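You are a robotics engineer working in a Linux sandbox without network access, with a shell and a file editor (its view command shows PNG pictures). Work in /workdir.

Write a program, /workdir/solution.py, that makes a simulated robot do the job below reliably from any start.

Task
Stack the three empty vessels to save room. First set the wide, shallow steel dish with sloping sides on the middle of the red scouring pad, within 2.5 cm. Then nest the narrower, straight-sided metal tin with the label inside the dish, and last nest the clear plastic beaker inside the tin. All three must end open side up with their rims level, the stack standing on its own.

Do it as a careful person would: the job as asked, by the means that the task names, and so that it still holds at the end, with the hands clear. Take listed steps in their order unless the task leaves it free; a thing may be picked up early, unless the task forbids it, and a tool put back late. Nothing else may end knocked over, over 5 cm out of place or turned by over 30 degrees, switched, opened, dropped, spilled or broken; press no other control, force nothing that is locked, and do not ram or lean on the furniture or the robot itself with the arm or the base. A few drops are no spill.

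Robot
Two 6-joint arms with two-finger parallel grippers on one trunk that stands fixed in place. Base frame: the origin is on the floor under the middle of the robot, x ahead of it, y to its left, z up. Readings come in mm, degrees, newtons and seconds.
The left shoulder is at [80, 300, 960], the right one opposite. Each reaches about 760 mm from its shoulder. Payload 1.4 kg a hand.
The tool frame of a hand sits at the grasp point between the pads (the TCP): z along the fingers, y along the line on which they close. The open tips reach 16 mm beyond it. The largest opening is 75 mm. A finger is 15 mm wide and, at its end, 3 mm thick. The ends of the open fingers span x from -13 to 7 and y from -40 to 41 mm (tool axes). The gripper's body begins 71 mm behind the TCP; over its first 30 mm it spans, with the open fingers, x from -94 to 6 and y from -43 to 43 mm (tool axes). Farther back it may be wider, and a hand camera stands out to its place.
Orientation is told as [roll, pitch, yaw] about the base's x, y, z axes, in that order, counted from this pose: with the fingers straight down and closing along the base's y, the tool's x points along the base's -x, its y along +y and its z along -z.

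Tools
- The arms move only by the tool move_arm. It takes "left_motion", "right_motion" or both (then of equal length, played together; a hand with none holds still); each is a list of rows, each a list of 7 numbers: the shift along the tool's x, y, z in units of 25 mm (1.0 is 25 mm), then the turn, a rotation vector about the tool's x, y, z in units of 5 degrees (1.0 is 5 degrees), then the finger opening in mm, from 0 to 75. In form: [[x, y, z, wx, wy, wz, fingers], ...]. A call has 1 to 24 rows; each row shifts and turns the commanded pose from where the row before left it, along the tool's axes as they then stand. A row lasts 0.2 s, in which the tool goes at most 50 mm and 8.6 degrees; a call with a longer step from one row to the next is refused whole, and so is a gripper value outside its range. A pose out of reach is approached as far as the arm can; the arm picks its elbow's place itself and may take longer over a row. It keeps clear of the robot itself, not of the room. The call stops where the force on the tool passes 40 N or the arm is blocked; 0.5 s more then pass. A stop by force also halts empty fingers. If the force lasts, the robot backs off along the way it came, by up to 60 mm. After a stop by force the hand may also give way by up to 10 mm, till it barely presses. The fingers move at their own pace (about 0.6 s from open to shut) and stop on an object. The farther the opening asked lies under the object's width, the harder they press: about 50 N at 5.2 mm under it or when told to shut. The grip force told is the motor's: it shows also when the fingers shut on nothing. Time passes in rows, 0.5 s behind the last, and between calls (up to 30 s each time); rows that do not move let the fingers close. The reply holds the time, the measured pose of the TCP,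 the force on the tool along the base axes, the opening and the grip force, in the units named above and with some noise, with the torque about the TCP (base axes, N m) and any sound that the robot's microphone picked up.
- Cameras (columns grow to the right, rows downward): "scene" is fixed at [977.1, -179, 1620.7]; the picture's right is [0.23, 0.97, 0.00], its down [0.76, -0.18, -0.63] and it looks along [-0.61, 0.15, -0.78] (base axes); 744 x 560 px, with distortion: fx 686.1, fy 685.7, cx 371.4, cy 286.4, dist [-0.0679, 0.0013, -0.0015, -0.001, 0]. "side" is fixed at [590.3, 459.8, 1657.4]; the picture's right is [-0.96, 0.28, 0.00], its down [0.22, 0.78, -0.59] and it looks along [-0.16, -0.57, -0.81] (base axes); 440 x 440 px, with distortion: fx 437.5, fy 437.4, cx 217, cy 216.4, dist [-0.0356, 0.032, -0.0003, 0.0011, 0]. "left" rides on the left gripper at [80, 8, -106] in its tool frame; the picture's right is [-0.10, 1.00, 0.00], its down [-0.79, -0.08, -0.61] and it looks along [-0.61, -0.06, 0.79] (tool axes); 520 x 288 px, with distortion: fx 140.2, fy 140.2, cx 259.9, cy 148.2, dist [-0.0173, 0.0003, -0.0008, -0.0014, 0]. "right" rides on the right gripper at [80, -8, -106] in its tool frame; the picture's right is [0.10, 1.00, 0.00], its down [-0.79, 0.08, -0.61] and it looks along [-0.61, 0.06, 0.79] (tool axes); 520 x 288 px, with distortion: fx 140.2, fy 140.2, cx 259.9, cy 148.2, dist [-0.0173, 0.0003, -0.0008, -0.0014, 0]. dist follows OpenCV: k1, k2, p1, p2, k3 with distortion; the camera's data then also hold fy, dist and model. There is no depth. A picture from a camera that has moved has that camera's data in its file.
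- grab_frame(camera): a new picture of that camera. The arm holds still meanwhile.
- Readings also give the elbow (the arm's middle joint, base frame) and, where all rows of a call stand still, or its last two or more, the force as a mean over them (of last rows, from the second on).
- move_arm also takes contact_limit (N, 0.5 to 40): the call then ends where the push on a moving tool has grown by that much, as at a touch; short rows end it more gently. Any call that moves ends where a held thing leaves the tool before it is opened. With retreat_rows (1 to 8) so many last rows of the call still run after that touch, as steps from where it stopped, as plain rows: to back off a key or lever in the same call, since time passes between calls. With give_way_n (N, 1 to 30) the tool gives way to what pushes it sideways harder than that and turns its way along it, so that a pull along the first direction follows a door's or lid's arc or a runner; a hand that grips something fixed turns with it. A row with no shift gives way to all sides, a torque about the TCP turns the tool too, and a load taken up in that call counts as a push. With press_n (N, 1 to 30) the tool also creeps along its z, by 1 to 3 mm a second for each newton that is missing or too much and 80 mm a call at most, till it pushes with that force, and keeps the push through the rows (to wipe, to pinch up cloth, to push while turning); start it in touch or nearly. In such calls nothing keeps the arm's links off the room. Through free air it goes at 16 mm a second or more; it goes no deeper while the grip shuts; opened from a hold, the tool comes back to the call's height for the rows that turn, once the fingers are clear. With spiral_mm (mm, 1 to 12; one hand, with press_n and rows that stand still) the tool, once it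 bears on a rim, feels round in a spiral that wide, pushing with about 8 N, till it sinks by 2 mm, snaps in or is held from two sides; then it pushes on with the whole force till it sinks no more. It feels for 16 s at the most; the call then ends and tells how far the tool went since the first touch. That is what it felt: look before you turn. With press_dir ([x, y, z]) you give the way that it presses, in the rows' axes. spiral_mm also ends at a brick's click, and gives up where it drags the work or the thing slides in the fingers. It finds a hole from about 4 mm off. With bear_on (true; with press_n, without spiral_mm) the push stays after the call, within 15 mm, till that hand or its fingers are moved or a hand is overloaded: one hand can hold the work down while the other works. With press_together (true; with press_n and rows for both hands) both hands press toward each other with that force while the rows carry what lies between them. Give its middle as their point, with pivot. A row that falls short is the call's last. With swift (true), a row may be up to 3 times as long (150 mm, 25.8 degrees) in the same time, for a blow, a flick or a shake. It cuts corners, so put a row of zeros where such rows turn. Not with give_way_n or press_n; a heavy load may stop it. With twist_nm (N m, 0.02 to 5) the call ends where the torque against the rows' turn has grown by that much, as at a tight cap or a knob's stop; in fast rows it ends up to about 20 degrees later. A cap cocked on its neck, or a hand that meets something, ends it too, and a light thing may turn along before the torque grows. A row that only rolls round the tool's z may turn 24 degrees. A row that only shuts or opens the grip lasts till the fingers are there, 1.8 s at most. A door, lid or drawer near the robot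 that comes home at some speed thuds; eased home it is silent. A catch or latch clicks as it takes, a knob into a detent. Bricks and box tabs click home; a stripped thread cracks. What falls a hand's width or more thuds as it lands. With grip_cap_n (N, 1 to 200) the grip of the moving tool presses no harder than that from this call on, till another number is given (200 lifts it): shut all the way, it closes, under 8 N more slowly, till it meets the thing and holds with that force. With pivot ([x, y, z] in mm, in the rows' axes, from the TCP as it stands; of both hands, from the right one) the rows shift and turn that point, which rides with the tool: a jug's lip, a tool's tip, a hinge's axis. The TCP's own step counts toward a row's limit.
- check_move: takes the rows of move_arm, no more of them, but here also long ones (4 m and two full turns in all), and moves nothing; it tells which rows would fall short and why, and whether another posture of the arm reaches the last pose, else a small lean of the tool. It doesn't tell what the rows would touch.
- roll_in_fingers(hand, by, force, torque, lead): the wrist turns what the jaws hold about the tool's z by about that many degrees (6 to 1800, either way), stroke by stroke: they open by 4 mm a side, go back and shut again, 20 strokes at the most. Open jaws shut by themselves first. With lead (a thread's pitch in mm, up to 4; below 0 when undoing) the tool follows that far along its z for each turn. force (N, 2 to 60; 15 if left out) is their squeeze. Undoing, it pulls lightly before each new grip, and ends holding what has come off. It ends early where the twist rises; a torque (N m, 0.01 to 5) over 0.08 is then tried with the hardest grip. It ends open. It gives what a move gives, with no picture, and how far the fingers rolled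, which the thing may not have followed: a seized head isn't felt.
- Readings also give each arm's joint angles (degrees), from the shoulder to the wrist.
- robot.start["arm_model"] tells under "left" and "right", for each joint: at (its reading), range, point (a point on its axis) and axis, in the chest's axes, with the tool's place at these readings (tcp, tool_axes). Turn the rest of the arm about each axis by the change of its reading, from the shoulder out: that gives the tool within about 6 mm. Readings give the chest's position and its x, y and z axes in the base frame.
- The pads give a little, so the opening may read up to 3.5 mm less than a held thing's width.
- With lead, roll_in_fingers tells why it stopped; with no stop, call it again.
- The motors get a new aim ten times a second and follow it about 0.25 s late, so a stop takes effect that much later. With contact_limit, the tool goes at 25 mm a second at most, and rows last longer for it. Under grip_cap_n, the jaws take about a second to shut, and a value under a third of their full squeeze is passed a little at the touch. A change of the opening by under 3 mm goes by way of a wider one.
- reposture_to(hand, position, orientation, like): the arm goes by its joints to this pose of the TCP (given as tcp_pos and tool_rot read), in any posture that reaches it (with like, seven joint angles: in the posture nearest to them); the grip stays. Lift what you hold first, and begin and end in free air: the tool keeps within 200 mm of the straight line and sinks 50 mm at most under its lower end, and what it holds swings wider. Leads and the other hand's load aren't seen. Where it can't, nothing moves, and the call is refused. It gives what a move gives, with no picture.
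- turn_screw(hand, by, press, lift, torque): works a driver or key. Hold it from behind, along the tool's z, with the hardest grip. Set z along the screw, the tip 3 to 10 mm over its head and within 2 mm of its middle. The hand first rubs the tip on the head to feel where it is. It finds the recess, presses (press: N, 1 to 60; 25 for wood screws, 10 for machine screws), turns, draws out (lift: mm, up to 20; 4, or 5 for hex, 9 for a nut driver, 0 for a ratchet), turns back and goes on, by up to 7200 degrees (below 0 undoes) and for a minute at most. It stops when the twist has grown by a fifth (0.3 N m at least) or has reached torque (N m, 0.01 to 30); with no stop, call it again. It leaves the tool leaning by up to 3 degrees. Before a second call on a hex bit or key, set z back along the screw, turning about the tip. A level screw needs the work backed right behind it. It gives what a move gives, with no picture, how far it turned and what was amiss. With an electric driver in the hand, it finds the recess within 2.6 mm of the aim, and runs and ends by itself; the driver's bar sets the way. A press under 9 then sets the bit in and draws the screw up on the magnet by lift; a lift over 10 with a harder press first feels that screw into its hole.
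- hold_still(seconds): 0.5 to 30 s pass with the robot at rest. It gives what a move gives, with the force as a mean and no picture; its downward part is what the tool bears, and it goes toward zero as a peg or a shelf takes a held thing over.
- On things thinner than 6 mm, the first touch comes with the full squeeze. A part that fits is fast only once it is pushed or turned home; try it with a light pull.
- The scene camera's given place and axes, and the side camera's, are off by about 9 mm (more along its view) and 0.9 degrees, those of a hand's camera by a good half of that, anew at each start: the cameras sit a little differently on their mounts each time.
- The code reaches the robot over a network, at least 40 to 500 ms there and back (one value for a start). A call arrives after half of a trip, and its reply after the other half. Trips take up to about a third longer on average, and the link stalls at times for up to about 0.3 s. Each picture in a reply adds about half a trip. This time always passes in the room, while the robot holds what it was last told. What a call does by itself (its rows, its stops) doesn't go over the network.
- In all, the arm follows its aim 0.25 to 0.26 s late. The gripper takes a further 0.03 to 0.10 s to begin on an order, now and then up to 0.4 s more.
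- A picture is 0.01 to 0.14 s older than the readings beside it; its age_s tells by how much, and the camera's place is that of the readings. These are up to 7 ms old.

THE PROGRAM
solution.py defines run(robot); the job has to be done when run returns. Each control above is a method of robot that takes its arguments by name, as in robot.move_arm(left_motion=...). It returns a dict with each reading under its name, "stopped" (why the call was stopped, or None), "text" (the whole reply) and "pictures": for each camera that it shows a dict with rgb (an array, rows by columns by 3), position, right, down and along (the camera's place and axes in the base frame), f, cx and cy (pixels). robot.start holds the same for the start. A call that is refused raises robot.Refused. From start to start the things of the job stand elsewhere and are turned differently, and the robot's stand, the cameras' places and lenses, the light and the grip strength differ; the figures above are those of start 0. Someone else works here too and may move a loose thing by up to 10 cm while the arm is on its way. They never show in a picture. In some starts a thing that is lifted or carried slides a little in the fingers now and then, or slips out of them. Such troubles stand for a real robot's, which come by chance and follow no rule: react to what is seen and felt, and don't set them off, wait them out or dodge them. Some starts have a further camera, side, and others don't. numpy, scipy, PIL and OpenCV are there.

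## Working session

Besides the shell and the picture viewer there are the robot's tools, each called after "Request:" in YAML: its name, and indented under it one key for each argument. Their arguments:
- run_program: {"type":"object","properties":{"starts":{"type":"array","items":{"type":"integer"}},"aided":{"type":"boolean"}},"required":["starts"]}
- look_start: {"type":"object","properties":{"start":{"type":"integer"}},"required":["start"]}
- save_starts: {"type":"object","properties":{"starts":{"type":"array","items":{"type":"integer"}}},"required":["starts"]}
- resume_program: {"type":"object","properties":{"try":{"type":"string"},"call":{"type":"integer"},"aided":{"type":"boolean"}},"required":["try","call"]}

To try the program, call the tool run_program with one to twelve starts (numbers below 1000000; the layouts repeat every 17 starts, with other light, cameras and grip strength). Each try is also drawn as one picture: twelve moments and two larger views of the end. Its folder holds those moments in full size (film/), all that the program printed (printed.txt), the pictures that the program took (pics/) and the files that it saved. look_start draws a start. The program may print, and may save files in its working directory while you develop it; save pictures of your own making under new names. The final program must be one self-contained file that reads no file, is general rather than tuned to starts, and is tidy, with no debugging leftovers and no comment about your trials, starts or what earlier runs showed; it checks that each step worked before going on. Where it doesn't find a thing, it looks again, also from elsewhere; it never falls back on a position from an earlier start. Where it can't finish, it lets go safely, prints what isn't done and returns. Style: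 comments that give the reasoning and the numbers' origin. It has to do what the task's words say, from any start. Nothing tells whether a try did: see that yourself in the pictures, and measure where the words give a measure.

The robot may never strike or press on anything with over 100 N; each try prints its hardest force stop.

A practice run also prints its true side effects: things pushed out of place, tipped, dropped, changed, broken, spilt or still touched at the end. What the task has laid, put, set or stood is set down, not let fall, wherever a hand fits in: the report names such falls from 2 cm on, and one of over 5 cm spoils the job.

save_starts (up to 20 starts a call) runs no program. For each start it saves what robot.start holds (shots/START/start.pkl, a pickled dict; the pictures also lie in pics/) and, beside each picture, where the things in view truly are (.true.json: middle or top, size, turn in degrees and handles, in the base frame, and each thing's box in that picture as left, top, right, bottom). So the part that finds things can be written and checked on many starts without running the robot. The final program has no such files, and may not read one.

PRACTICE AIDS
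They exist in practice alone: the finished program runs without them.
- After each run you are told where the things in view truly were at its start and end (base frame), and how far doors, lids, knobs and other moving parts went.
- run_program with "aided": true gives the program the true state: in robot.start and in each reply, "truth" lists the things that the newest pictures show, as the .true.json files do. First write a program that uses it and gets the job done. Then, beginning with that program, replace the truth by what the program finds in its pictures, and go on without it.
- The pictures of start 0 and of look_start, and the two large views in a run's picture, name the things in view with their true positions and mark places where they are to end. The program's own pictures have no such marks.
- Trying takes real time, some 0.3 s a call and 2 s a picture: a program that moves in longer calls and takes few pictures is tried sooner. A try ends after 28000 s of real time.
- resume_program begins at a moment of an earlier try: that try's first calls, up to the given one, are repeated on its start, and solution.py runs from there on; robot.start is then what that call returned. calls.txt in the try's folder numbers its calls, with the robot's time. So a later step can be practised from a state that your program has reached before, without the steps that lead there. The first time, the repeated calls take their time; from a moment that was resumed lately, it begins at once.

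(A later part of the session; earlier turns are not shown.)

```bash
cd /workdir && ls && wc -l src/*.py && cat src/a_head.py src/b_models.py
```

```text
base.py
dev.sh
exp1.py
exp2.py
exp3.py
exp4.py
kin.py
lib.py
mk.sh
pics
runs
shots
solution.py
src
start0
summ.py
t_cal.py
t_cal2.py
t_f1.py
t_f2.py
t_f3.py
t_lag.py
t_map.py
t_ov.py
t_plan.py
t_scan.py
t_set.py
t_view.py
t_z.py
vis.py
   96 src/a_head.py
  128 src/b_models.py
  175 src/c_view.py
  189 src/d_arm.py
   91 src/e_map.py
  131 src/f_plan.py
  302 src/g_job.py
  160 src/vis0.py
   82 src/z_dev.py
 1354 total
"""Stack a steel dish, a tin and a beaker on a scouring pad.

The fixed cameras map the counter. The arms read their own pose only to some
millimetres and degrees, so near a thing each hand is guided by its own camera,
which sees the fingers, the load and the target in one picture. After every
move the counter is mapped anew, and the next move follows from that map.

Lengths are in mm and angles in degrees. A pose is a 4 x 4 matrix.
"""
import copy
import itertools
from dataclasses import dataclass

import cv2
import numpy as np
from numpy.linalg import inv, norm

COUNTER = 800.0  # height of the work top, as measured
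UP = np.array([0.0, 0.0, 1.0])


class Trouble(Exception):
    """A step did not go as planned; the counter has to be mapped again."""


# ------------------------------------------------------------------ geometry

def unit(v):
    return v / (norm(v, axis=-1, keepdims=True) + 1e-12)


def shift(*by):
    pose = np.eye(4)
    pose[:3, 3] = by
    return pose


def spin(*rotation_vector):
    pose = np.eye(4)
    pose[:3, :3] = cv2.Rodrigues(np.radians(np.array(rotation_vector, float)))[0]
    return pose


def rotation_of(pose):
    """The rotation vector of a pose that is turned by less than half a turn."""
    r = pose[:3, :3]
    sine = np.array([r[2, 1] - r[1, 2], r[0, 2] - r[2, 0], r[1, 0] - r[0, 1]]) / 2
    return unit(sine) * np.degrees(np.arctan2(norm(sine), (np.trace(r) - 1) / 2))


def origin(pose):
    return pose[:3, 3]


def located(pose, position):
    """The same orientation at another position."""
    return shift(*(position - origin(pose))) @ pose


def carry(pose, points):
    return points @ pose[:3, :3].T + origin(pose)


def tilt(pose):
    return np.degrees(np.arccos(np.clip(pose[2, 2], -1, 1)))


def levelled(pose):
    """The pose turned about its origin, the shortest way, until its z points up."""
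    return located(spin(*unit(np.cross(pose[:3, 2], UP)) * tilt(pose)) @ pose, origin(pose))


def gap(a, b):
    """The distance and the angle between two poses."""
    return norm(origin(a) - origin(b)), norm(rotation_of(inv(a) @ b))


def apart(a, b):
    """The horizontal distance between two poses."""
    return norm((origin(a) - origin(b))[:2])


def between(a, b, share):
    turned = a @ spin(*share * rotation_of(inv(a) @ b))
    return located(turned, origin(a) + share * (origin(b) - origin(a)))


def grid(xs, ys, zs):
    return np.stack(np.meshgrid(xs, ys, zs, indexing="ij"), -1).astype(float)


def evenly(count):
    """A column of numbers spread evenly between -1 and 1."""
    return ((np.arange(count) + 0.5) / count * 2 - 1)[:, None]


# -------------------------------------------------------------------- models
# A model's outline(eye) gives points on the edges that it shows to a camera at
# `eye`, their tangents (both in the model's frame), and how each point looks:
UNSEEN, EDGE, GLEAM = 0, 1, 2  # a gleam is a thin bright line


@dataclass(frozen=True)
class Vessel:
    """An open cone; its frame lies in the middle of the rim, z up."""
    name: str
    radius: float  # outside, at the rim
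    foot: float    # outside, at the bottom
    height: float
    lip: float     # along the middle of the rim
    floor: float   # inside, at the bottom
    rim: int       # how the rim looks
    sole: float = 1.5
    drop: float = 0.5
    heel: float = 0.0

    def outline(self, eye, density=1):
        eye = eye[..., None, :]
        high = eye[..., 2:]
        near = unit(eye * [1, 1, 0])
        side = np.cross(UP, near)
        slope = (self.radius - self.foot) / self.height
        # The outer wall faces the eye within this angle to either side.
        facing = np.arccos(np.clip((self.radius + slope * high) / norm(eye[..., :2], axis=-1, keepdims=True), -1, 1))

        def ring(angle, radius, depth):
            c, s = np.cos(angle), np.sin(angle)
            return radius * (c * near + s * side) - depth * UP, c * side - s * near

        around = np.pi * evenly(32 * density)
        parts = [(*ring(around, self.lip, self.drop), self.rim * ((high > 0) | (np.abs(around) < facing))),
                 (*ring(facing * evenly(14 * density), self.foot, self.height - self.heel), facing > 0.3)]
        for sign in (-1, 1):
            depth = self.height * (0.5 + 0.45 * evenly(6 * density))
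            flank, _ = ring(sign * facing, self.radius - slope * depth, depth)
            parts.append((flank, unit(flank[..., -1:, :] - flank[..., :1, :]), facing > 0.3))
        depth = self.height - self.sole
        bottom, tangents = ring(np.pi * evenly(16 * density), self.floor, depth)
        in_mouth = bottom + (eye - bottom) * depth / np.maximum(high + depth, 1)
        parts.append((bottom, tangents, (high > 0) & (norm(in_mouth, axis=-1, keepdims=True) < self.lip - 4)))
        points, tangents, looks = (np.concatenate(x, -2) for x in zip(*(np.broadcast_arrays(*p) for p in parts)))
        return points, tangents, looks[..., 0]

    def hides(self, eye, points):
        """Whether the line of sight to each point crosses the wall or the bottom."""
        ray = points - eye
        slope = (self.radius - self.foot) / self.height
        start, growth = self.radius + slope * eye[2], slope * ray[..., 2]
        a = (ray[..., :2] ** 2).sum(-1) - growth ** 2
        b = ray[..., :2] @ eye[:2] - start * growth
        square = b * b - a * (eye[:2] @ eye[:2] - start ** 2)
        hidden = (norm(points[..., :2], axis=-1) < self.foot) & (points[..., 2] < 3 - self.height)
        for sign in (-1, 1):
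            t = (sign * np.sqrt(np.abs(square)) - b) / (a + 1e-9)
            z = eye[2] + t * ray[..., 2]
            # 2 mm are added at both ends, since an edge blurs over its neighbours.
            hidden |= (square > 0) & (t > 0) & (t < 1) & (z < 2) & (z > -self.height - 2)
        return hidden


def polyline(corners, spacing):
    """Points along straight edges, kept off the corners, and their tangents."""
    points, tangents = [], []
    for a, b in zip(corners[:-1], corners[1:]):
        count = int(np.ceil(norm(b - a) / spacing))
        points.append((a + b) / 2 + 0.45 * evenly(count) * (b - a))
        tangents.append(np.tile(unit(b - a), (count, 1)))
    return np.concatenate(points), np.concatenate(tangents)


@dataclass(frozen=True)
class Block:
    """A box; its frame lies in the middle of its top, x along its length."""
    name: str
    length: float
    width: float
    height: float
    hue: tuple  # log(red / green) and log(green / blue), less those of the room

    @property
    def radius(self):
        return np.hypot(self.length, self.width) / 2

    def covers(self, points):
        return (np.abs(points[..., :2]) < [self.length / 2, self.width / 2]).all(-1)

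    def outline(self, eye, density=1):
        corners = np.array([[1, 1, 0], [-1, 1, 0], [-1, -1, 0], [1, -1, 0], [1, 1, 0]])
        points, tangents = polyline(corners * [self.length, self.width, 0] / 2, 10 / density)
        # Where a side faces the eye, its lower edge borders on the counter.
        facing = ((eye[..., None, :] - points) * np.cross(tangents, UP)).sum(-1, keepdims=True) > 0
        points = points - facing * self.height * UP
        return points, np.broadcast_to(tangents, points.shape), np.full(points.shape[:-1], EDGE)


@dataclass(frozen=True)
class Fingers:
    """The two fingers as their own camera sees them, in the tool frame."""
    opening: float

    # One finger, traced in hand pictures: up the inner edge and down the outer one.
    # y counts outward from the face of the pad.
    TRACE = np.array([[-35.3, 0, -25], [-13.8, 0, 8], [3, -1.9, 12],
                      [7, 2, 12], [7, 5.5, -10], [7, 18.4, -41], [7, 23.3, -55]])

    def edges(self):
        return [(self.TRACE + [0, self.opening / 2, 0]) * [1, sign, 1] for sign in (-1, 1)]

    def outline(self, eye, density=1):
        lines = [polyline(part, 4 / density) for edge in self.edges() for part in (edge[:3], edge[3:])]
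        points, tangents = (np.concatenate(x) for x in zip(*lines))
        points = np.broadcast_to(points, eye.shape[:-1] + points.shape)
        return points, np.broadcast_to(tangents, points.shape), np.full(points.shape[:-1], EDGE)


# The sizes are measured; the inner ones are fitted to the edges in close pictures.
DISH = Vessel("dish", radius=51.0, foot=41.0, height=40.5, lip=50.5, floor=39.8, rim=GLEAM)
TIN = Vessel("tin", radius=43.3, foot=42.5, height=55.0, lip=43.9, floor=40.0, rim=GLEAM)
BEAKER = Vessel("beaker", radius=30.5, foot=26.0, height=85.0, lip=30.0, floor=26.0, rim=EDGE)
PAD = Block("pad", length=150.0, width=100.0, height=9.0, hue=(0.8, -0.05))
BRUSH = Block("brush", length=95.0, width=36.0, height=34.0, hue=(0.25, 0.3))
VESSELS = (DISH, TIN, BEAKER)
```

```bash
cd /workdir && cat src/c_view.py src/d_arm.py
```

```text
# -------------------------------------------------------------------- vision

def camera_pose(picture):
    pose = shift(*picture["position"])
    u, _, v = np.linalg.svd(np.array([picture[k] for k in ("right", "down", "along")]).T)
    pose[:3, :3] = u @ v  # the axes come rounded
    return pose


GL = 0.5
class View:
    """A picture, its camera, and the search for models in it by their edges.

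    Steel and clear plastic hardly differ from the counter in colour, so only
    the direction of edges is judged, whatever their sign and strength.
    """

    def __init__(self, picture):
        self.pose = camera_pose(picture)
        self.focal = np.array([picture["f"], picture.get("fy", picture["f"])])
        self.middle = np.array([picture["cx"], picture["cy"]])
        self.distortion = picture.get("dist", np.zeros(5))
        self.size = np.array(picture["rgb"].shape[1::-1])
        self.usable = np.zeros(self.size[::-1], np.uint8)
        self.usable[3:-3, 3:-3] = 1
        # Logarithms turn lighting and colour cast into offsets; 20 tames the grain in the dark.
        red, green, blue = cv2.split(np.log(picture["rgb"].astype(np.float32) + 20))
        self.hues = cv2.GaussianBlur(cv2.merge([red - green, green - blue]), (0, 0), 0.8)
        self.hues -= np.median(self.hues, axis=(0, 1))
        # Brightness, and the blue-green tint that sets off the beaker (and, reversed, the pad).
        layers = cv2.merge([cv2.GaussianBlur((red + green + blue) / 3, (0, 0), 0.6),
                            cv2.GaussianBlur(1.5 * ((green + blue) / 2 - red), (0, 0), 1.0)])
        self.brightness = layers[..., 0].copy()
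        dx, dy = (cv2.Sobel(layers, cv2.CV_32F, *order, scale=1 / 8) for order in ((1, 0), (0, 1)))
        xx, yy, xy = (cv2.GaussianBlur((a * b).sum(2), (0, 0), 0.8) for a, b in ((dx, dx), (dy, dy), (dx, dy)))
        self.slopes = cv2.merge([xx + yy, xx - yy, 2 * xy])
        # The smoothest quarter of a picture shows its grain; an edge has to be 2.5 times as steep.
        self.faint = 2.5 ** 2 * float(np.percentile(xx + yy, 25)) + 1e-6

    def moved(self, pose):
        """The same picture with its camera at another pose, or in another frame."""
        view = copy.copy(self)
        view.pose = pose
        return view

    def project(self, points):
        seen = carry(inv(self.pose), points)
        # The clip keeps points beside and behind the camera out of the picture.
        x, y = (np.clip(seen[..., k] / np.maximum(seen[..., 2], 1e-3), -2.2, 2.2) for k in (0, 1))
        k1, k2, p1, p2, k3 = self.distortion
        r = x * x + y * y
        gain = np.clip(1 + r * (k1 + r * (k2 + r * k3)), 0.7, 1.3)
        return np.stack([x * gain + 2 * p1 * x * y + p2 * (r + 2 * x * x),
                         y * gain + 2 * p2 * x * y + p1 * (r + 2 * y * y)], -1) * self.focal + self.middle

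    @staticmethod
    def sample(image, pixels):
        rows = pixels.reshape(-1, *pixels.shape[-2:]).astype(np.float32)
        return cv2.remap(image, rows, None, cv2.INTER_LINEAR).reshape(*pixels.shape[:-1], -1)

    def in_sight(self, points, pixels, others):
        clear = self.sample(self.usable, pixels)[..., 0] > 0
        for vessel, pose in others.items():
            if isinstance(vessel, Vessel):
                clear &= ~vessel.hides(carry(inv(pose), origin(self.pose)), carry(inv(pose), points))
        return clear

    def trace(self, model, pose, others, density=1, offsets=np.zeros(3)):
        """The outline's points, pixels and normals, which are in sight, and how many have to be.

        Less than 60 % of an outline is too little to go by, so the rest counts against it.
        """
        points, tangents, looks = model.outline(carry(inv(pose), origin(self.pose) - offsets), density)
        points = carry(pose, points) + offsets[..., None, :]
        pixels = self.project(points)
        normals = unit(self.project(points + tangents @ pose[:3, :3].T) - pixels)[..., ::-1] * [1, -1]
        least = 0.6 * (looks > UNSEEN).sum(-1) + 1e-6
        looks = looks * self.in_sight(points, pixels, others)
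        return points, pixels, normals, looks, np.maximum((looks > UNSEEN).sum(-1), least)

    def across(self, slopes, normals):
        """The squared slope across a line, less the one along it."""
        x, y = normals[..., 0], normals[..., 1]
        return slopes[..., 1] * (x * x - y * y) + slopes[..., 2] * 2 * x * y

    def scan(self, model, pose, offsets, others):
        """How well the picture's edges run along the outline (-1 to 1), for each offset of the pose."""
        scores = []
        for some in np.array_split(offsets.reshape(-1, 3), offsets.size // 6000 + 1):
            _, pixels, normals, looks, needed = self.trace(model, pose, others, offsets=some)
            slopes = self.sample(self.slopes, pixels)
            agreement = self.across(slopes, normals) / (slopes[..., 0] + self.faint)
            scores.append(((looks > UNSEEN) * agreement).sum(-1) / needed)
        return np.concatenate(scores).reshape(offsets.shape[:-1])

    def nearest_edges(self, pixels, normals, looks, reach):
        """For each pixel the way along its normal to the likeliest edge or gleam, and its quality."""
        ways = np.arange(-np.ceil(2 * reach + 3), np.ceil(2 * reach + 3) + 0.1, 0.5)
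        normals = normals[:, None]
        lines = [pixels[:, None] + ways[:, None] * normals + k * normals[..., ::-1] * [1, -1] for k in (-1, 0, 1)]
        slopes, brightness = (sum(self.sample(image, line) for line in lines) / 3 for image in (self.slopes, self.brightness))
        across = self.across(slopes, normals)
        quality = np.clip(across / (slopes[..., 0] + self.faint), 0, 1) * (looks > UNSEEN)[:, None]
        # A gleam has two edges; its middle is where it outshines its surroundings most.
        shine = np.exp(brightness[..., 0] - brightness.mean(1))
        shine = cv2.GaussianBlur(shine, (9, 1), 1.4) - cv2.GaussianBlur(shine, (15, 1), 2.8)
        gleams = (looks == GLEAM)[:, None]
        quality *= np.where(gleams, np.clip(shine / (GL * self.faint ** 0.5), 0, 1), 1)
        strength = np.where(gleams, shine, cv2.GaussianBlur(slopes[..., 0] + across, (5, 1), 1.0))
        before, here, after = strength[:, :-2], strength[:, 1:-1], strength[:, 2:]
        quality = quality[:, 1:-1] * (here >= before) * (here > after)
        # A parabola through three samples places the peak between them.
        ways = ways[1:-1] + 0.25 * np.clip((before - after) / np.minimum(before - 2 * here + after, -1e-12), -2, 2)
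        best = np.arange(len(pixels)), (quality * np.exp(-0.5 * (ways / reach) ** 2)).argmax(1)
        return ways[best], quality[best]

    def fit(self, model, guess, doubt, others, start=None, pivot=None):
        """Draw a model's outline onto the edges; gives its pose and a score from 0 to 1.

        `doubt` holds the standard deviations of the guess: along the three axes,
        and about them through `pivot`. `start` is a first step away from the guess.
        """
        pivot = origin(guess) if pivot is None else pivot
        stiffness = 1 / np.array(doubt, float) ** 2
        change = np.zeros(6) if start is None else np.array(start, float)

        def changed():
            return shift(*pivot + change[:3]) @ spin(*change[3:]) @ shift(*-pivot) @ guess

        for reach in (3, 3, 2, 2, 1.5, 1, 1, 1):  # pixels; from catching to polishing
            points, pixels, normals, looks, needed = self.trace(model, changed(), others, density=2)
            way, quality = self.nearest_edges(pixels, normals, looks, reach)
            pull = np.stack([((self.project(points + 0.1 * e) - pixels) * normals).sum(1) / 0.1 for e in np.eye(3)], 1)
            effect = np.c_[pull, np.radians(np.cross(points - pivot - change[:3], pull))]
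            miss = way
            for _ in range(3):  # edges that do not agree with the rest lose their say
                weighted = effect.T * (quality / (1 + (miss / (0.6 * reach)) ** 2) ** 2)
                step = np.linalg.solve(weighted @ effect + np.diag(stiffness), weighted @ way - stiffness * change)
                miss = way - effect @ step
            change += step
        score = (quality * np.exp(-0.5 * (miss / 0.8) ** 2)).sum() / needed
        return changed(), score

    def find(self, model, guess, offsets, doubt, others):
        """Fit a model from the three best separate offsets; gives the best pose and its score."""
        offsets = offsets.reshape(-1, 3)
        scores = self.scan(model, guess, offsets, others)
        fits = []
        for _ in range(3):
            best = offsets[scores.argmax()]
            fits.append(self.fit(model, shift(*best) @ guess, doubt, others))
            scores[norm(offsets - best, axis=1) < 9] = -1
        return max(fits, key=lambda fit: fit[1])

    def spot(self, block, area, others):
        """Where on the counter the block's outline holds most of its colour, or None."""
        places = area[:, :, 0] + (COUNTER + block.height) * UP
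        pixels = self.project(places)
        hues = self.sample(self.hues, pixels)
        # At least half as saturated as the block, and within 25 degrees of its hue.
        along = hues @ unit(np.array(block.hue))
        coloured = (along > 0.5 * norm(block.hue)) & (along > 0.9 * norm(hues, axis=-1))
        votes = (np.where(coloured, 1, -0.3) * self.in_sight(places, pixels, others)).astype(np.float32)
        cell = norm(places[1, 0] - places[0, 0])
        span = cell * np.arange(-(block.radius // cell), block.radius // cell + 1)
        found = []
        for yaw in range(0, 180, 4):
            stamp = block.covers(carry(spin(0, 0, -yaw), grid(span, span, [0])[:, :, 0])).astype(np.float32)
            share = cv2.filter2D(votes, -1, stamp / stamp.sum(), borderType=cv2.BORDER_CONSTANT)
            found.append((share.max(), yaw, places.reshape(-1, 3)[share.argmax()]))
        share, yaw, place = max(found, key=lambda x: x[0])
        # With the dish on it, a third of the pad is left to see.
        return shift(*place) @ spin(0, 0, yaw) if share > 0.12 else None


# ----------------------------------------------------------------------- arms

FINGERS_DOWN = np.diag([-1.0, 1.0, -1.0, 1.0])


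def attitude(heading, pitch, roll=0.0):
    """The hand turned to a heading, its fingers raised forward from straight down."""
    return spin(0, 0, heading) @ spin(roll, 0, 0) @ spin(0, -pitch, 0) @ FINGERS_DOWN


class Arm:
    """One arm, moved in the frame of the map.

    Its readings differ from the map by a shift and a turn of the hand, which
    are renewed whenever its camera sees a thing of the map.
    """

    JOINTS = [0, 1, 3, 4, 5, 6]  # the third reading is a dummy
    # Friction leaves a turning joint this far behind its command (measured).
    PLAY = np.array([0.17, 0.8, 0.5, 0.35, 0.2, 0.25])
    # From shoulder to wrist. The elbow comes to its stop at 509, and the readings are wrong from there on.
    FULL_STRETCH = 503.0

    def __init__(self, robot, hand):
        self.robot, self.hand = robot, hand
        self.outward = 1 if hand == "left" else -1
        model, chest = robot.start["arm_model"][hand], robot.start["chest position"]
        self.axes = unit(np.array(model["axis"])[self.JOINTS])
        self.points = np.array(model["point"])[self.JOINTS] + chest
        self.zero = np.array(model["at"])[self.JOINTS]
        self.tcp = np.add(model["tcp"], chest)
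        self.base = self.points[0] * [1, 1, 0] + self.points[1] * UP
        self.offset, self.lean = np.zeros(3), np.eye(4)
        self.take_readings(robot.start)
        self.command = self.reading  # where the rows sent so far add up to
        self.sag = np.zeros(6)  # how far each joint stays off its command, friction aside
        self.opening = 75.0
        self.given_mount = inv(self.reading) @ camera_pose(robot.start["pictures"][hand])
        self.mount = self.given_mount
        self.load, self.held = None, None  # the vessel in the fingers, and its pose in the tool frame

    def take_readings(self, reply):
        roll, pitch, yaw = reply[f"{self.hand}_tool_rot"]
        self.reading = (shift(*reply[f"{self.hand}_tcp_pos"])
                        @ spin(0, 0, yaw) @ spin(0, pitch, 0) @ spin(roll, 0, 0) @ FINGERS_DOWN)
        self.joints = np.array(reply[f"{self.hand}_joint angles"])[self.JOINTS]
        self.width = reply[f"{self.hand}_gripper_width"]

    @property
    def pose(self):
        return shift(*self.offset) @ self.reading @ self.lean

    def as_read(self, pose):
        return shift(*-self.offset) @ pose @ inv(self.lean)

    def register(self, seen, known):
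        """Correct the readings so that a thing seen at one pose lies at its pose on the map."""
        askew = inv(known) @ seen
        true = located(known @ levelled(askew), origin(known)) @ inv(seen) @ self.pose
        self.offset = origin(true) - origin(self.reading)
        self.lean = located(inv(self.reading) @ true, np.zeros(3))

    def heading(self, pose):
        x, y, _ = origin(pose) - self.base
        return np.degrees(np.arctan2(y, x))

    def stretch(self, pose):
        """The distance from shoulder to wrist that a pose needs.

        By the arm model, the last two axes cross at (-44, 0, -166) in the tool frame, the wrist
        lies 74 further back in the arm's plane, and the shoulder 20 ahead of the first axis.
        """
        read = self.as_read(pose)
        crossing = carry(read, np.array([-44.0, 0.0, -166.0])) - self.base
        ahead = unit(crossing * [1, 1, 0])
        fingers = unit(ahead * (read[:3, 2] @ ahead) + UP * read[2, 2])
        return norm(crossing - 74 * fingers - 20 * ahead)

    def within_reach(self, pose):
        while self.stretch(pose) > self.FULL_STRETCH:
            pose = shift(*unit(self.base - origin(pose))) @ pose
        return pose

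    def jacobian(self, joints):
        """How the tool shifts and turns for a degree of each joint."""
        link, axes, points = np.eye(4), [], []
        for axis, point, angle in zip(self.axes, self.points, joints - self.zero):
            axes.append(link[:3, :3] @ axis)
            points.append(carry(link, point))
            link = link @ shift(*point) @ spin(*axis * angle) @ shift(*-point)
        return np.c_[np.radians(np.cross(axes, carry(link, self.tcp) - np.array(points))), axes].T

    def turns(self, start, goal, joints):
        """The turns of the joints from one pose to another close by."""
        return np.linalg.solve(self.jacobian(joints), np.r_[origin(goal) - origin(start), rotation_of(goal @ inv(start))])

    def leading(self, pose, joints, lead):
        """The command that lies ahead of a pose by these turns of the joints."""
        way = self.jacobian(joints) @ lead
        return located(spin(*way[3:]) @ pose, origin(pose) + way[:3])

    def send(self, commands):
        """Command poses, one a row, and wait for the arm to come to rest."""
        rows = []
        for command in [*commands, commands[-1]]:
            step, self.command = inv(self.command) @ command, command
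            rows.append([*(origin(step) / 25).tolist(), *(rotation_of(step) / 5).tolist(), self.opening])
        for first in range(0, len(rows), 24):
            try:
                reply = self.robot.move_arm(**{f"{self.hand}_motion": rows[first:first + 24]})
            except self.robot.Refused as refusal:
                reply = {"stopped": str(refusal)}
            else:
                self.take_readings(reply)
            if reply["stopped"]:
                self.command = self.reading
                raise Trouble(f"the {self.hand} arm was stopped: {reply['stopped']}")

    def follow(self, path, pace=20.0):
        """Go through poses in straight lines, by about `pace` and 4 degrees a row.

        Each joint's command leads by its play, in the way that the joint turns;
        otherwise the hand would stay 20 mm behind after every reversal.
        """
        corners = [self.reading] + [self.as_read(self.within_reach(pose)) for pose in path]
        times = np.cumsum([0] + [max(way / pace, angle / 4, 1e-6) for way, angle in map(gap, corners, corners[1:])])
        # Start and stop are eased over three rows; after a jerk the joints stick anywhere in their play.
        speeds = np.convolve(np.ones(int(times[-1]) + 1), np.ones(3))
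        before, joints, moving = self.reading, self.joints, np.zeros(6)
        lead, commands = self.turns(self.reading, self.command, joints), []
        for time in np.cumsum(speeds) / speeds.sum() * times[-1]:
            leg, share = divmod(min(np.interp(time, times, np.arange(len(times))), len(path) - 1e-9), 1)
            pose = between(corners[int(leg)], corners[int(leg) + 1], share)
            turn = self.turns(before, pose, joints)
            # A turn of a quarter of the play takes all of it up; less is not worth waking the joint for.
            lead += (self.sag + np.sign(turn) * self.PLAY - lead) * np.minimum(4 * np.abs(turn) / self.PLAY, 1)
            before, joints, moving = pose, joints + turn, np.clip(moving + turn / self.PLAY, -1, 1)
            commands.append(self.leading(pose, joints, lead))
        self.send(commands)
        lag = self.turns(self.reading, self.command, self.joints)
        self.sag += 0.6 * (np.abs(moving) == 1) * (lag - moving * self.PLAY - self.sag)

    def settle(self, goal, within=2.0):
        """Go to a pose nearby, and make up for what the soft joints leave of the way."""
        goal = self.within_reach(goal)
        for _ in range(3):
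            way, angle = gap(self.pose, goal)
            if way < within and angle < within / 3:
                break
            self.follow([goal], pace=10)

    def rise(self, height):
        self.follow([shift(0, 0, height) @ self.pose], pace=10)

    def press(self, depth):
        """Lower the command, whether or not the hand can follow; 2 mm that it cannot make about 1 N."""
        self.send([shift(0, 0, -depth * share) @ self.command for share in (0.5, 1)])

    def relax(self):
        """Take back what the command lies beyond a thing that the hand bears on; the hand stays."""
        relaxed = self.leading(self.reading, self.joints, self.sag)
        self.send([between(self.command, relaxed, share) for share in (0.25, 0.5, 0.75, 1)])

    def set_fingers(self, opening):
        self.opening = float(opening)
        self.send([self.command] * 2)

    def look(self):
        """A view from the hand's camera, with the hand itself masked."""
        picture = self.robot.grab_frame(camera=self.hand)["pictures"][self.hand]
        # The arm may have crept on since the last reading; the camera's pose tells where to.
        self.reading = camera_pose(picture) @ inv(self.given_mount)
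        view = View(picture).moved(self.mount)
        body = grid([-94, 6], [-45, 45], [-110, -55]).reshape(-1, 3)
        mask = np.zeros_like(view.usable)
        for corners in (body, *Fingers(self.width).edges()):
            cv2.fillConvexPoly(mask, cv2.convexHull(view.project(corners).round().astype(np.int32)), 1)
        view.usable &= 1 - cv2.dilate(mask, np.ones((5, 5), np.uint8))
        return view.moved(self.pose @ self.mount)

    def calibrate(self):
        """Find how the camera truly sits (about 5 mm and 0.5 degrees off) from the open fingers."""
        view = View(self.robot.grab_frame(camera=self.hand)["pictures"][self.hand]).moved(self.given_mount)
        span = np.arange(-15, 16, 2.5)
        fingers, score = view.find(Fingers(self.width), np.eye(4), grid(span, span, span), (5, 5, 5, 0.6, 0.6, 0.6), {})
        if score > 0.5:
            self.mount = inv(fingers) @ self.given_mount
```

```bash
cd /workdir && cat src/e_map.py src/f_plan.py
```

```text
# -------------------------------------------------------------------- the map
# The map is a dict from the models to their poses.

# All of the counter that the arms can reach, in cells of 4 mm (3 pixels).
AREA = grid(np.arange(380, 800, 4), np.arange(-640, 640, 4), [0])
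# Clutter fits an outline with a score of up to about this.
CHANCE = 0.3


def without(things, *models):
    return {model: pose for model, pose in things.items() if model not in models}


def overlap(a, pose_a, b, pose_b):
    """Whether two vessels are nearer than they can stand side by side."""
    return apart(pose_a, pose_b) < a.foot + b.foot


def standing(vessel, position, things):
    """The pose of a vessel that stands at a position, on the counter or on the pad."""
    on_pad = PAD in things and PAD.covers(carry(inv(things[PAD]), position))
    return shift(position[0], position[1], COUNTER + on_pad * PAD.height + vessel.height)


def seat(vessel, support, things):
    """The pose of a vessel that rests in the middle of its support."""
    if support is PAD:
        return standing(vessel, origin(things[PAD]), things)
    # The tin is wider than the dish's bottom and rests on its wall, 25 under the rim; bottoms are 4 thick.
    sunk = 25.0 if vessel is TIN else support.height - 4
    return things[support] @ shift(0, 0, vessel.height - sunk)


def find_block(view, block, area, things):
    """A block's pose by its colour, made exact by its edges where they fit; or None."""
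    rough = view.spot(block, area, things)
    if rough is None:
        return None
    span = np.arange(-9, 10, 3)
    exact, score = view.find(block, rough, grid(span, span, [0]), (8, 8, 0.5, 0.5, 0.5, 4), things)
    return exact if score > CHANCE else rough


def confirm(views, vessel, guess, others):
    """Fit a vessel near a guess in each view; gives its mean pose and the evidence for it.

    `views` pairs each view with how far its things may lie off the map.
    """
    total, position, axis = 1e-9, 1e-9 * origin(guess), 1e-9 * guess[:3, 2]
    evidence = 0.0
    for view, slack in views:
        span = np.arange(-slack, slack + 1, 3)
        pose, score = view.find(vessel, guess, grid(span, span, [0]), (10, 10, slack / 8, 5, 5, 0.1), others)
        evidence += max(score - CHANCE, 0)
        weight = max(score - CHANCE, 0) / slack ** 4
        total, position, axis = total + weight, position + weight * origin(pose), axis + weight * pose[:3, 2]
    axis = unit(axis)
    pose = spin(*np.degrees(np.arcsin(np.cross(UP, axis))))
    return located(pose, np.r_[position[:2] / total, guess[2, 3]]), evidence


def likely_places(views, vessel, things):
    """The three places where a vessel standing on the counter best explains all views."""
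    support = np.zeros(AREA.shape[:2], np.float32)
    for view, slack in views:
        scores = view.scan(vessel, shift(0, 0, COUNTER + vessel.height), AREA, {})[..., 0].astype(np.float32)
        support += np.maximum(cv2.dilate(scores, np.ones((2 * (slack // 6) + 1,) * 2)) - CHANCE, 0)
    support = cv2.GaussianBlur(support, (0, 0), 1.0)
    for other, pose in things.items():
        if other in VESSELS:
            support[norm((AREA[:, :, 0] - origin(pose))[..., :2], axis=-1) < vessel.foot + other.foot - 10] = -1
    places = []
    for _ in range(3):
        places.append(AREA.reshape(-1, 3)[support.argmax()])
        support[norm(AREA[:, :, 0] - places[-1], axis=-1) < 30] = -1
    return [standing(vessel, place, things) for place in places]


def find_vessels(views, things, believed):
    """Add the vessels to a map, the widest first, since the others may stand in it."""
    for k, vessel in enumerate(VESSELS):
        wider = [other for other in VESSELS[:k] if other in things]
        guesses = [guess for guess in (*likely_places(views, vessel, things), seat(vessel, PAD, things))
                   if all(apart(guess, things[other]) > 50 for other in wider)]
        guesses += [seat(vessel, other, things) for other in wider]
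        others = {**without(believed, *VESSELS[:k + 1]), **things}
        pose, evidence = max((confirm(views, vessel, guess, others) for guess in guesses), key=lambda x: x[1])
        if evidence > 0.15:
            things[vessel] = pose


# ------------------------------------------------------------------- planning

@dataclass(frozen=True)
class Grip:
    """A way to hold a vessel.

    Dish and tin are wider than the fingers open, so their wall is pinched, on
    the left (side 1) or right (-1); the beaker is taken whole (side 0).
    """
    vessel: Vessel
    side: int
    pitch: float

    @property
    def opening(self):
        return 40.0 if self.side else 75.0

    @property
    def tool(self):
        """The hand's pose in the vessel's frame, at heading 0."""
        vessel = self.vessel
        # The tips end 20 to 25 under the rim; nested, tin and beaker stand 30 above the next rim.
        depth = 5.0 if self.side else 9.0
        slope = (vessel.radius - vessel.foot) / vessel.height
        # Flat fingers lie over the wall mostly behind their pads, so they reach a little further.
        ahead = max(self.pitch - 40, 0) / 5 * abs(self.side)
        return (shift(ahead, self.side * (vessel.lip - 1 - slope * depth), -depth)
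                @ attitude(0, self.pitch, -self.side * np.degrees(np.arctan(slope))))


def grips(vessel):
    """A raised hand reaches further, but its camera comes nearer to the counter."""
    if vessel is BEAKER:
        return [Grip(vessel, 0, pitch) for pitch in range(30, 71, 5)]
    return [Grip(vessel, side, pitch) for side in (1, -1) for pitch in range(30, 61, 5)]


def hand_parts(pose, opening):
    """Balls that enclose fingers, body, motor, camera and its bracket: middles and radii."""
    half = opening / 2
    balls = np.array([[0, half + 2, 7, 10], [-8, half + 4, -20, 15], [-14, half + 8, -50, 21],
                      [-20, 20, -88, 28], [-68, 20, -88, 28], [-44, 0, -135, 45], [83, 5, -118, 21], [45, 5, -130, 22]])
    balls = np.r_[balls, balls * [1, -1, 1, 1]]
    return carry(pose, balls[:, :3]), balls[:, 3]


def gaps(middles, radii, things):
    """For each ball and thing, how far the ball is beside the thing and how far above it."""
    tops = np.array([origin(pose) for pose in things.values()]).reshape(-1, 3)
    beside = norm(middles[:, None, :2] - tops[:, :2], axis=-1) - radii[:, None] - [model.radius for model in things]
    return beside, (middles[:, 2] - radii)[:, None] - tops[:, 2]


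def stance(arm, tool, opening, place, rise, things):
    """The best heading for a hand at a vessel's place: (cost, the vessel's pose turned to it).

    `tool` is the hand's pose in the vessel's frame; it has to be able to lift by `rise`.
    """
    others = {model: pose for model, pose in things.items() if model is PAD or apart(pose, place) > 25}
    # Switches stand behind the counter. Room is sure only up to x = 660, and as far as the vessels stand.
    back = max([660] + [pose[0, 3] + model.radius for model, pose in things.items() if model in VESSELS])
    best = np.inf, None
    for swing in range(-30, 31, 10):
        turned = place @ spin(0, 0, arm.heading(place) + swing)
        turned = place @ spin(0, 0, arm.heading(turned @ tool) + swing)
        stretch = max(arm.stretch(shift(0, 0, up) @ turned @ tool) for up in (0, rise))
        middles, radii = hand_parts(turned @ tool, opening)
        room = min(np.maximum(*gaps(middles, radii, others)).min(initial=99), (middles[:, 2] - radii).min() - COUNTER)
        if stretch < arm.FULL_STRETCH and room > 3:
            cost = (0.1 * abs(swing) + 0.02 * max(stretch - 465, 0) ** 2 + 0.06 * max(25 - room, 0) ** 2
                    + max((middles[:, 0] + radii).max() - back, 0))
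            best = min(best, (cost, turned), key=lambda x: x[0])
    return best


def rise_over(vessel, goal, things):
    """How far above its goal a vessel hangs with its bottom 12 mm over all that lies there."""
    tops = [pose[2, 3] for model, pose in things.items() if model is not vessel and apart(pose, goal) < model.radius]
    return max([COUNTER, *tops]) + 12 + vessel.height - goal[2, 3]


def best_grip(arms, vessel, goal, things):
    """The best way to bring a vessel to a goal with one hand: (cost, arm, grip)."""
    best = np.inf, None, None
    for arm, grip in itertools.product(arms, grips(vessel)):
        # At a pitch of 40 degrees the hand's camera has the best view of load and target.
        cost = 0.3 * abs(grip.pitch - 40)
        for place in (things[vessel], goal):
            if cost < best[0]:
                cost += stance(arm, grip.tool, grip.opening, place, rise_over(vessel, place, things), things)[0]
        best = min(best, (cost, arm, grip), key=lambda x: x[0])
    return best


def free_places(vessel, things, footholds):
    """Poses to stand a vessel on the counter, 30 mm clear of all other things.

    The counter's edges are not mapped, but it lies between any two places where things have stood.
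    """
    spots = {tuple((a + share * (b - a))[:2] // 15 * 15 + 7.5)
             for a, b in itertools.combinations(footholds, 2) for share in np.linspace(0, 1, 9)}
    places = [shift(x, y, COUNTER + vessel.height) for x, y in sorted(spots)]
    return [place for place in places
            if all(apart(place, pose) > vessel.radius + model.radius + 30 for model, pose in without(things, vessel).items())]


def route(arm, goal, things):
    """Poses on a straight way to a goal, raised where the hand or its load needs it.

    The way is kept low, so that a vessel that slips out lands on its bottom.
    """
    count = int(gap(arm.pose, goal)[0] / 15 + gap(arm.pose, goal)[1] / 5) + 2
    poses = [between(arm.pose, goal, share) for share in np.linspace(0, 1, count)]
    lifts = []
    for pose in poses:
        middles, radii = hand_parts(pose, arm.opening)
        if arm.load:
            # The load counts as a ball as wide as it is, whose lowest point is its bottom.
            bottom = carry(pose @ arm.held, -arm.load.height * UP)
            middles, radii = np.r_[middles, [bottom + arm.load.radius * UP]], np.r_[radii, arm.load.radius]
        beside, above = gaps(middles, radii, without(things, arm.load))
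        lowest = min(above[beside < 20].min(initial=99), (middles[:, 2] - radii).min() - COUNTER)
        # The soft joints sag by up to 10 mm on the way, and the map is about as far off.
        lifts.append(max(HEADROOM - lowest, 0))
    ramps = [max(lift - apart(pose, other) for lift, other in zip(lifts, poses)) for pose in poses]
    return [shift(0, 0, ramp) @ pose for ramp, pose in zip(ramps, poses)] + [goal]


HEADROOM = 25.0
```

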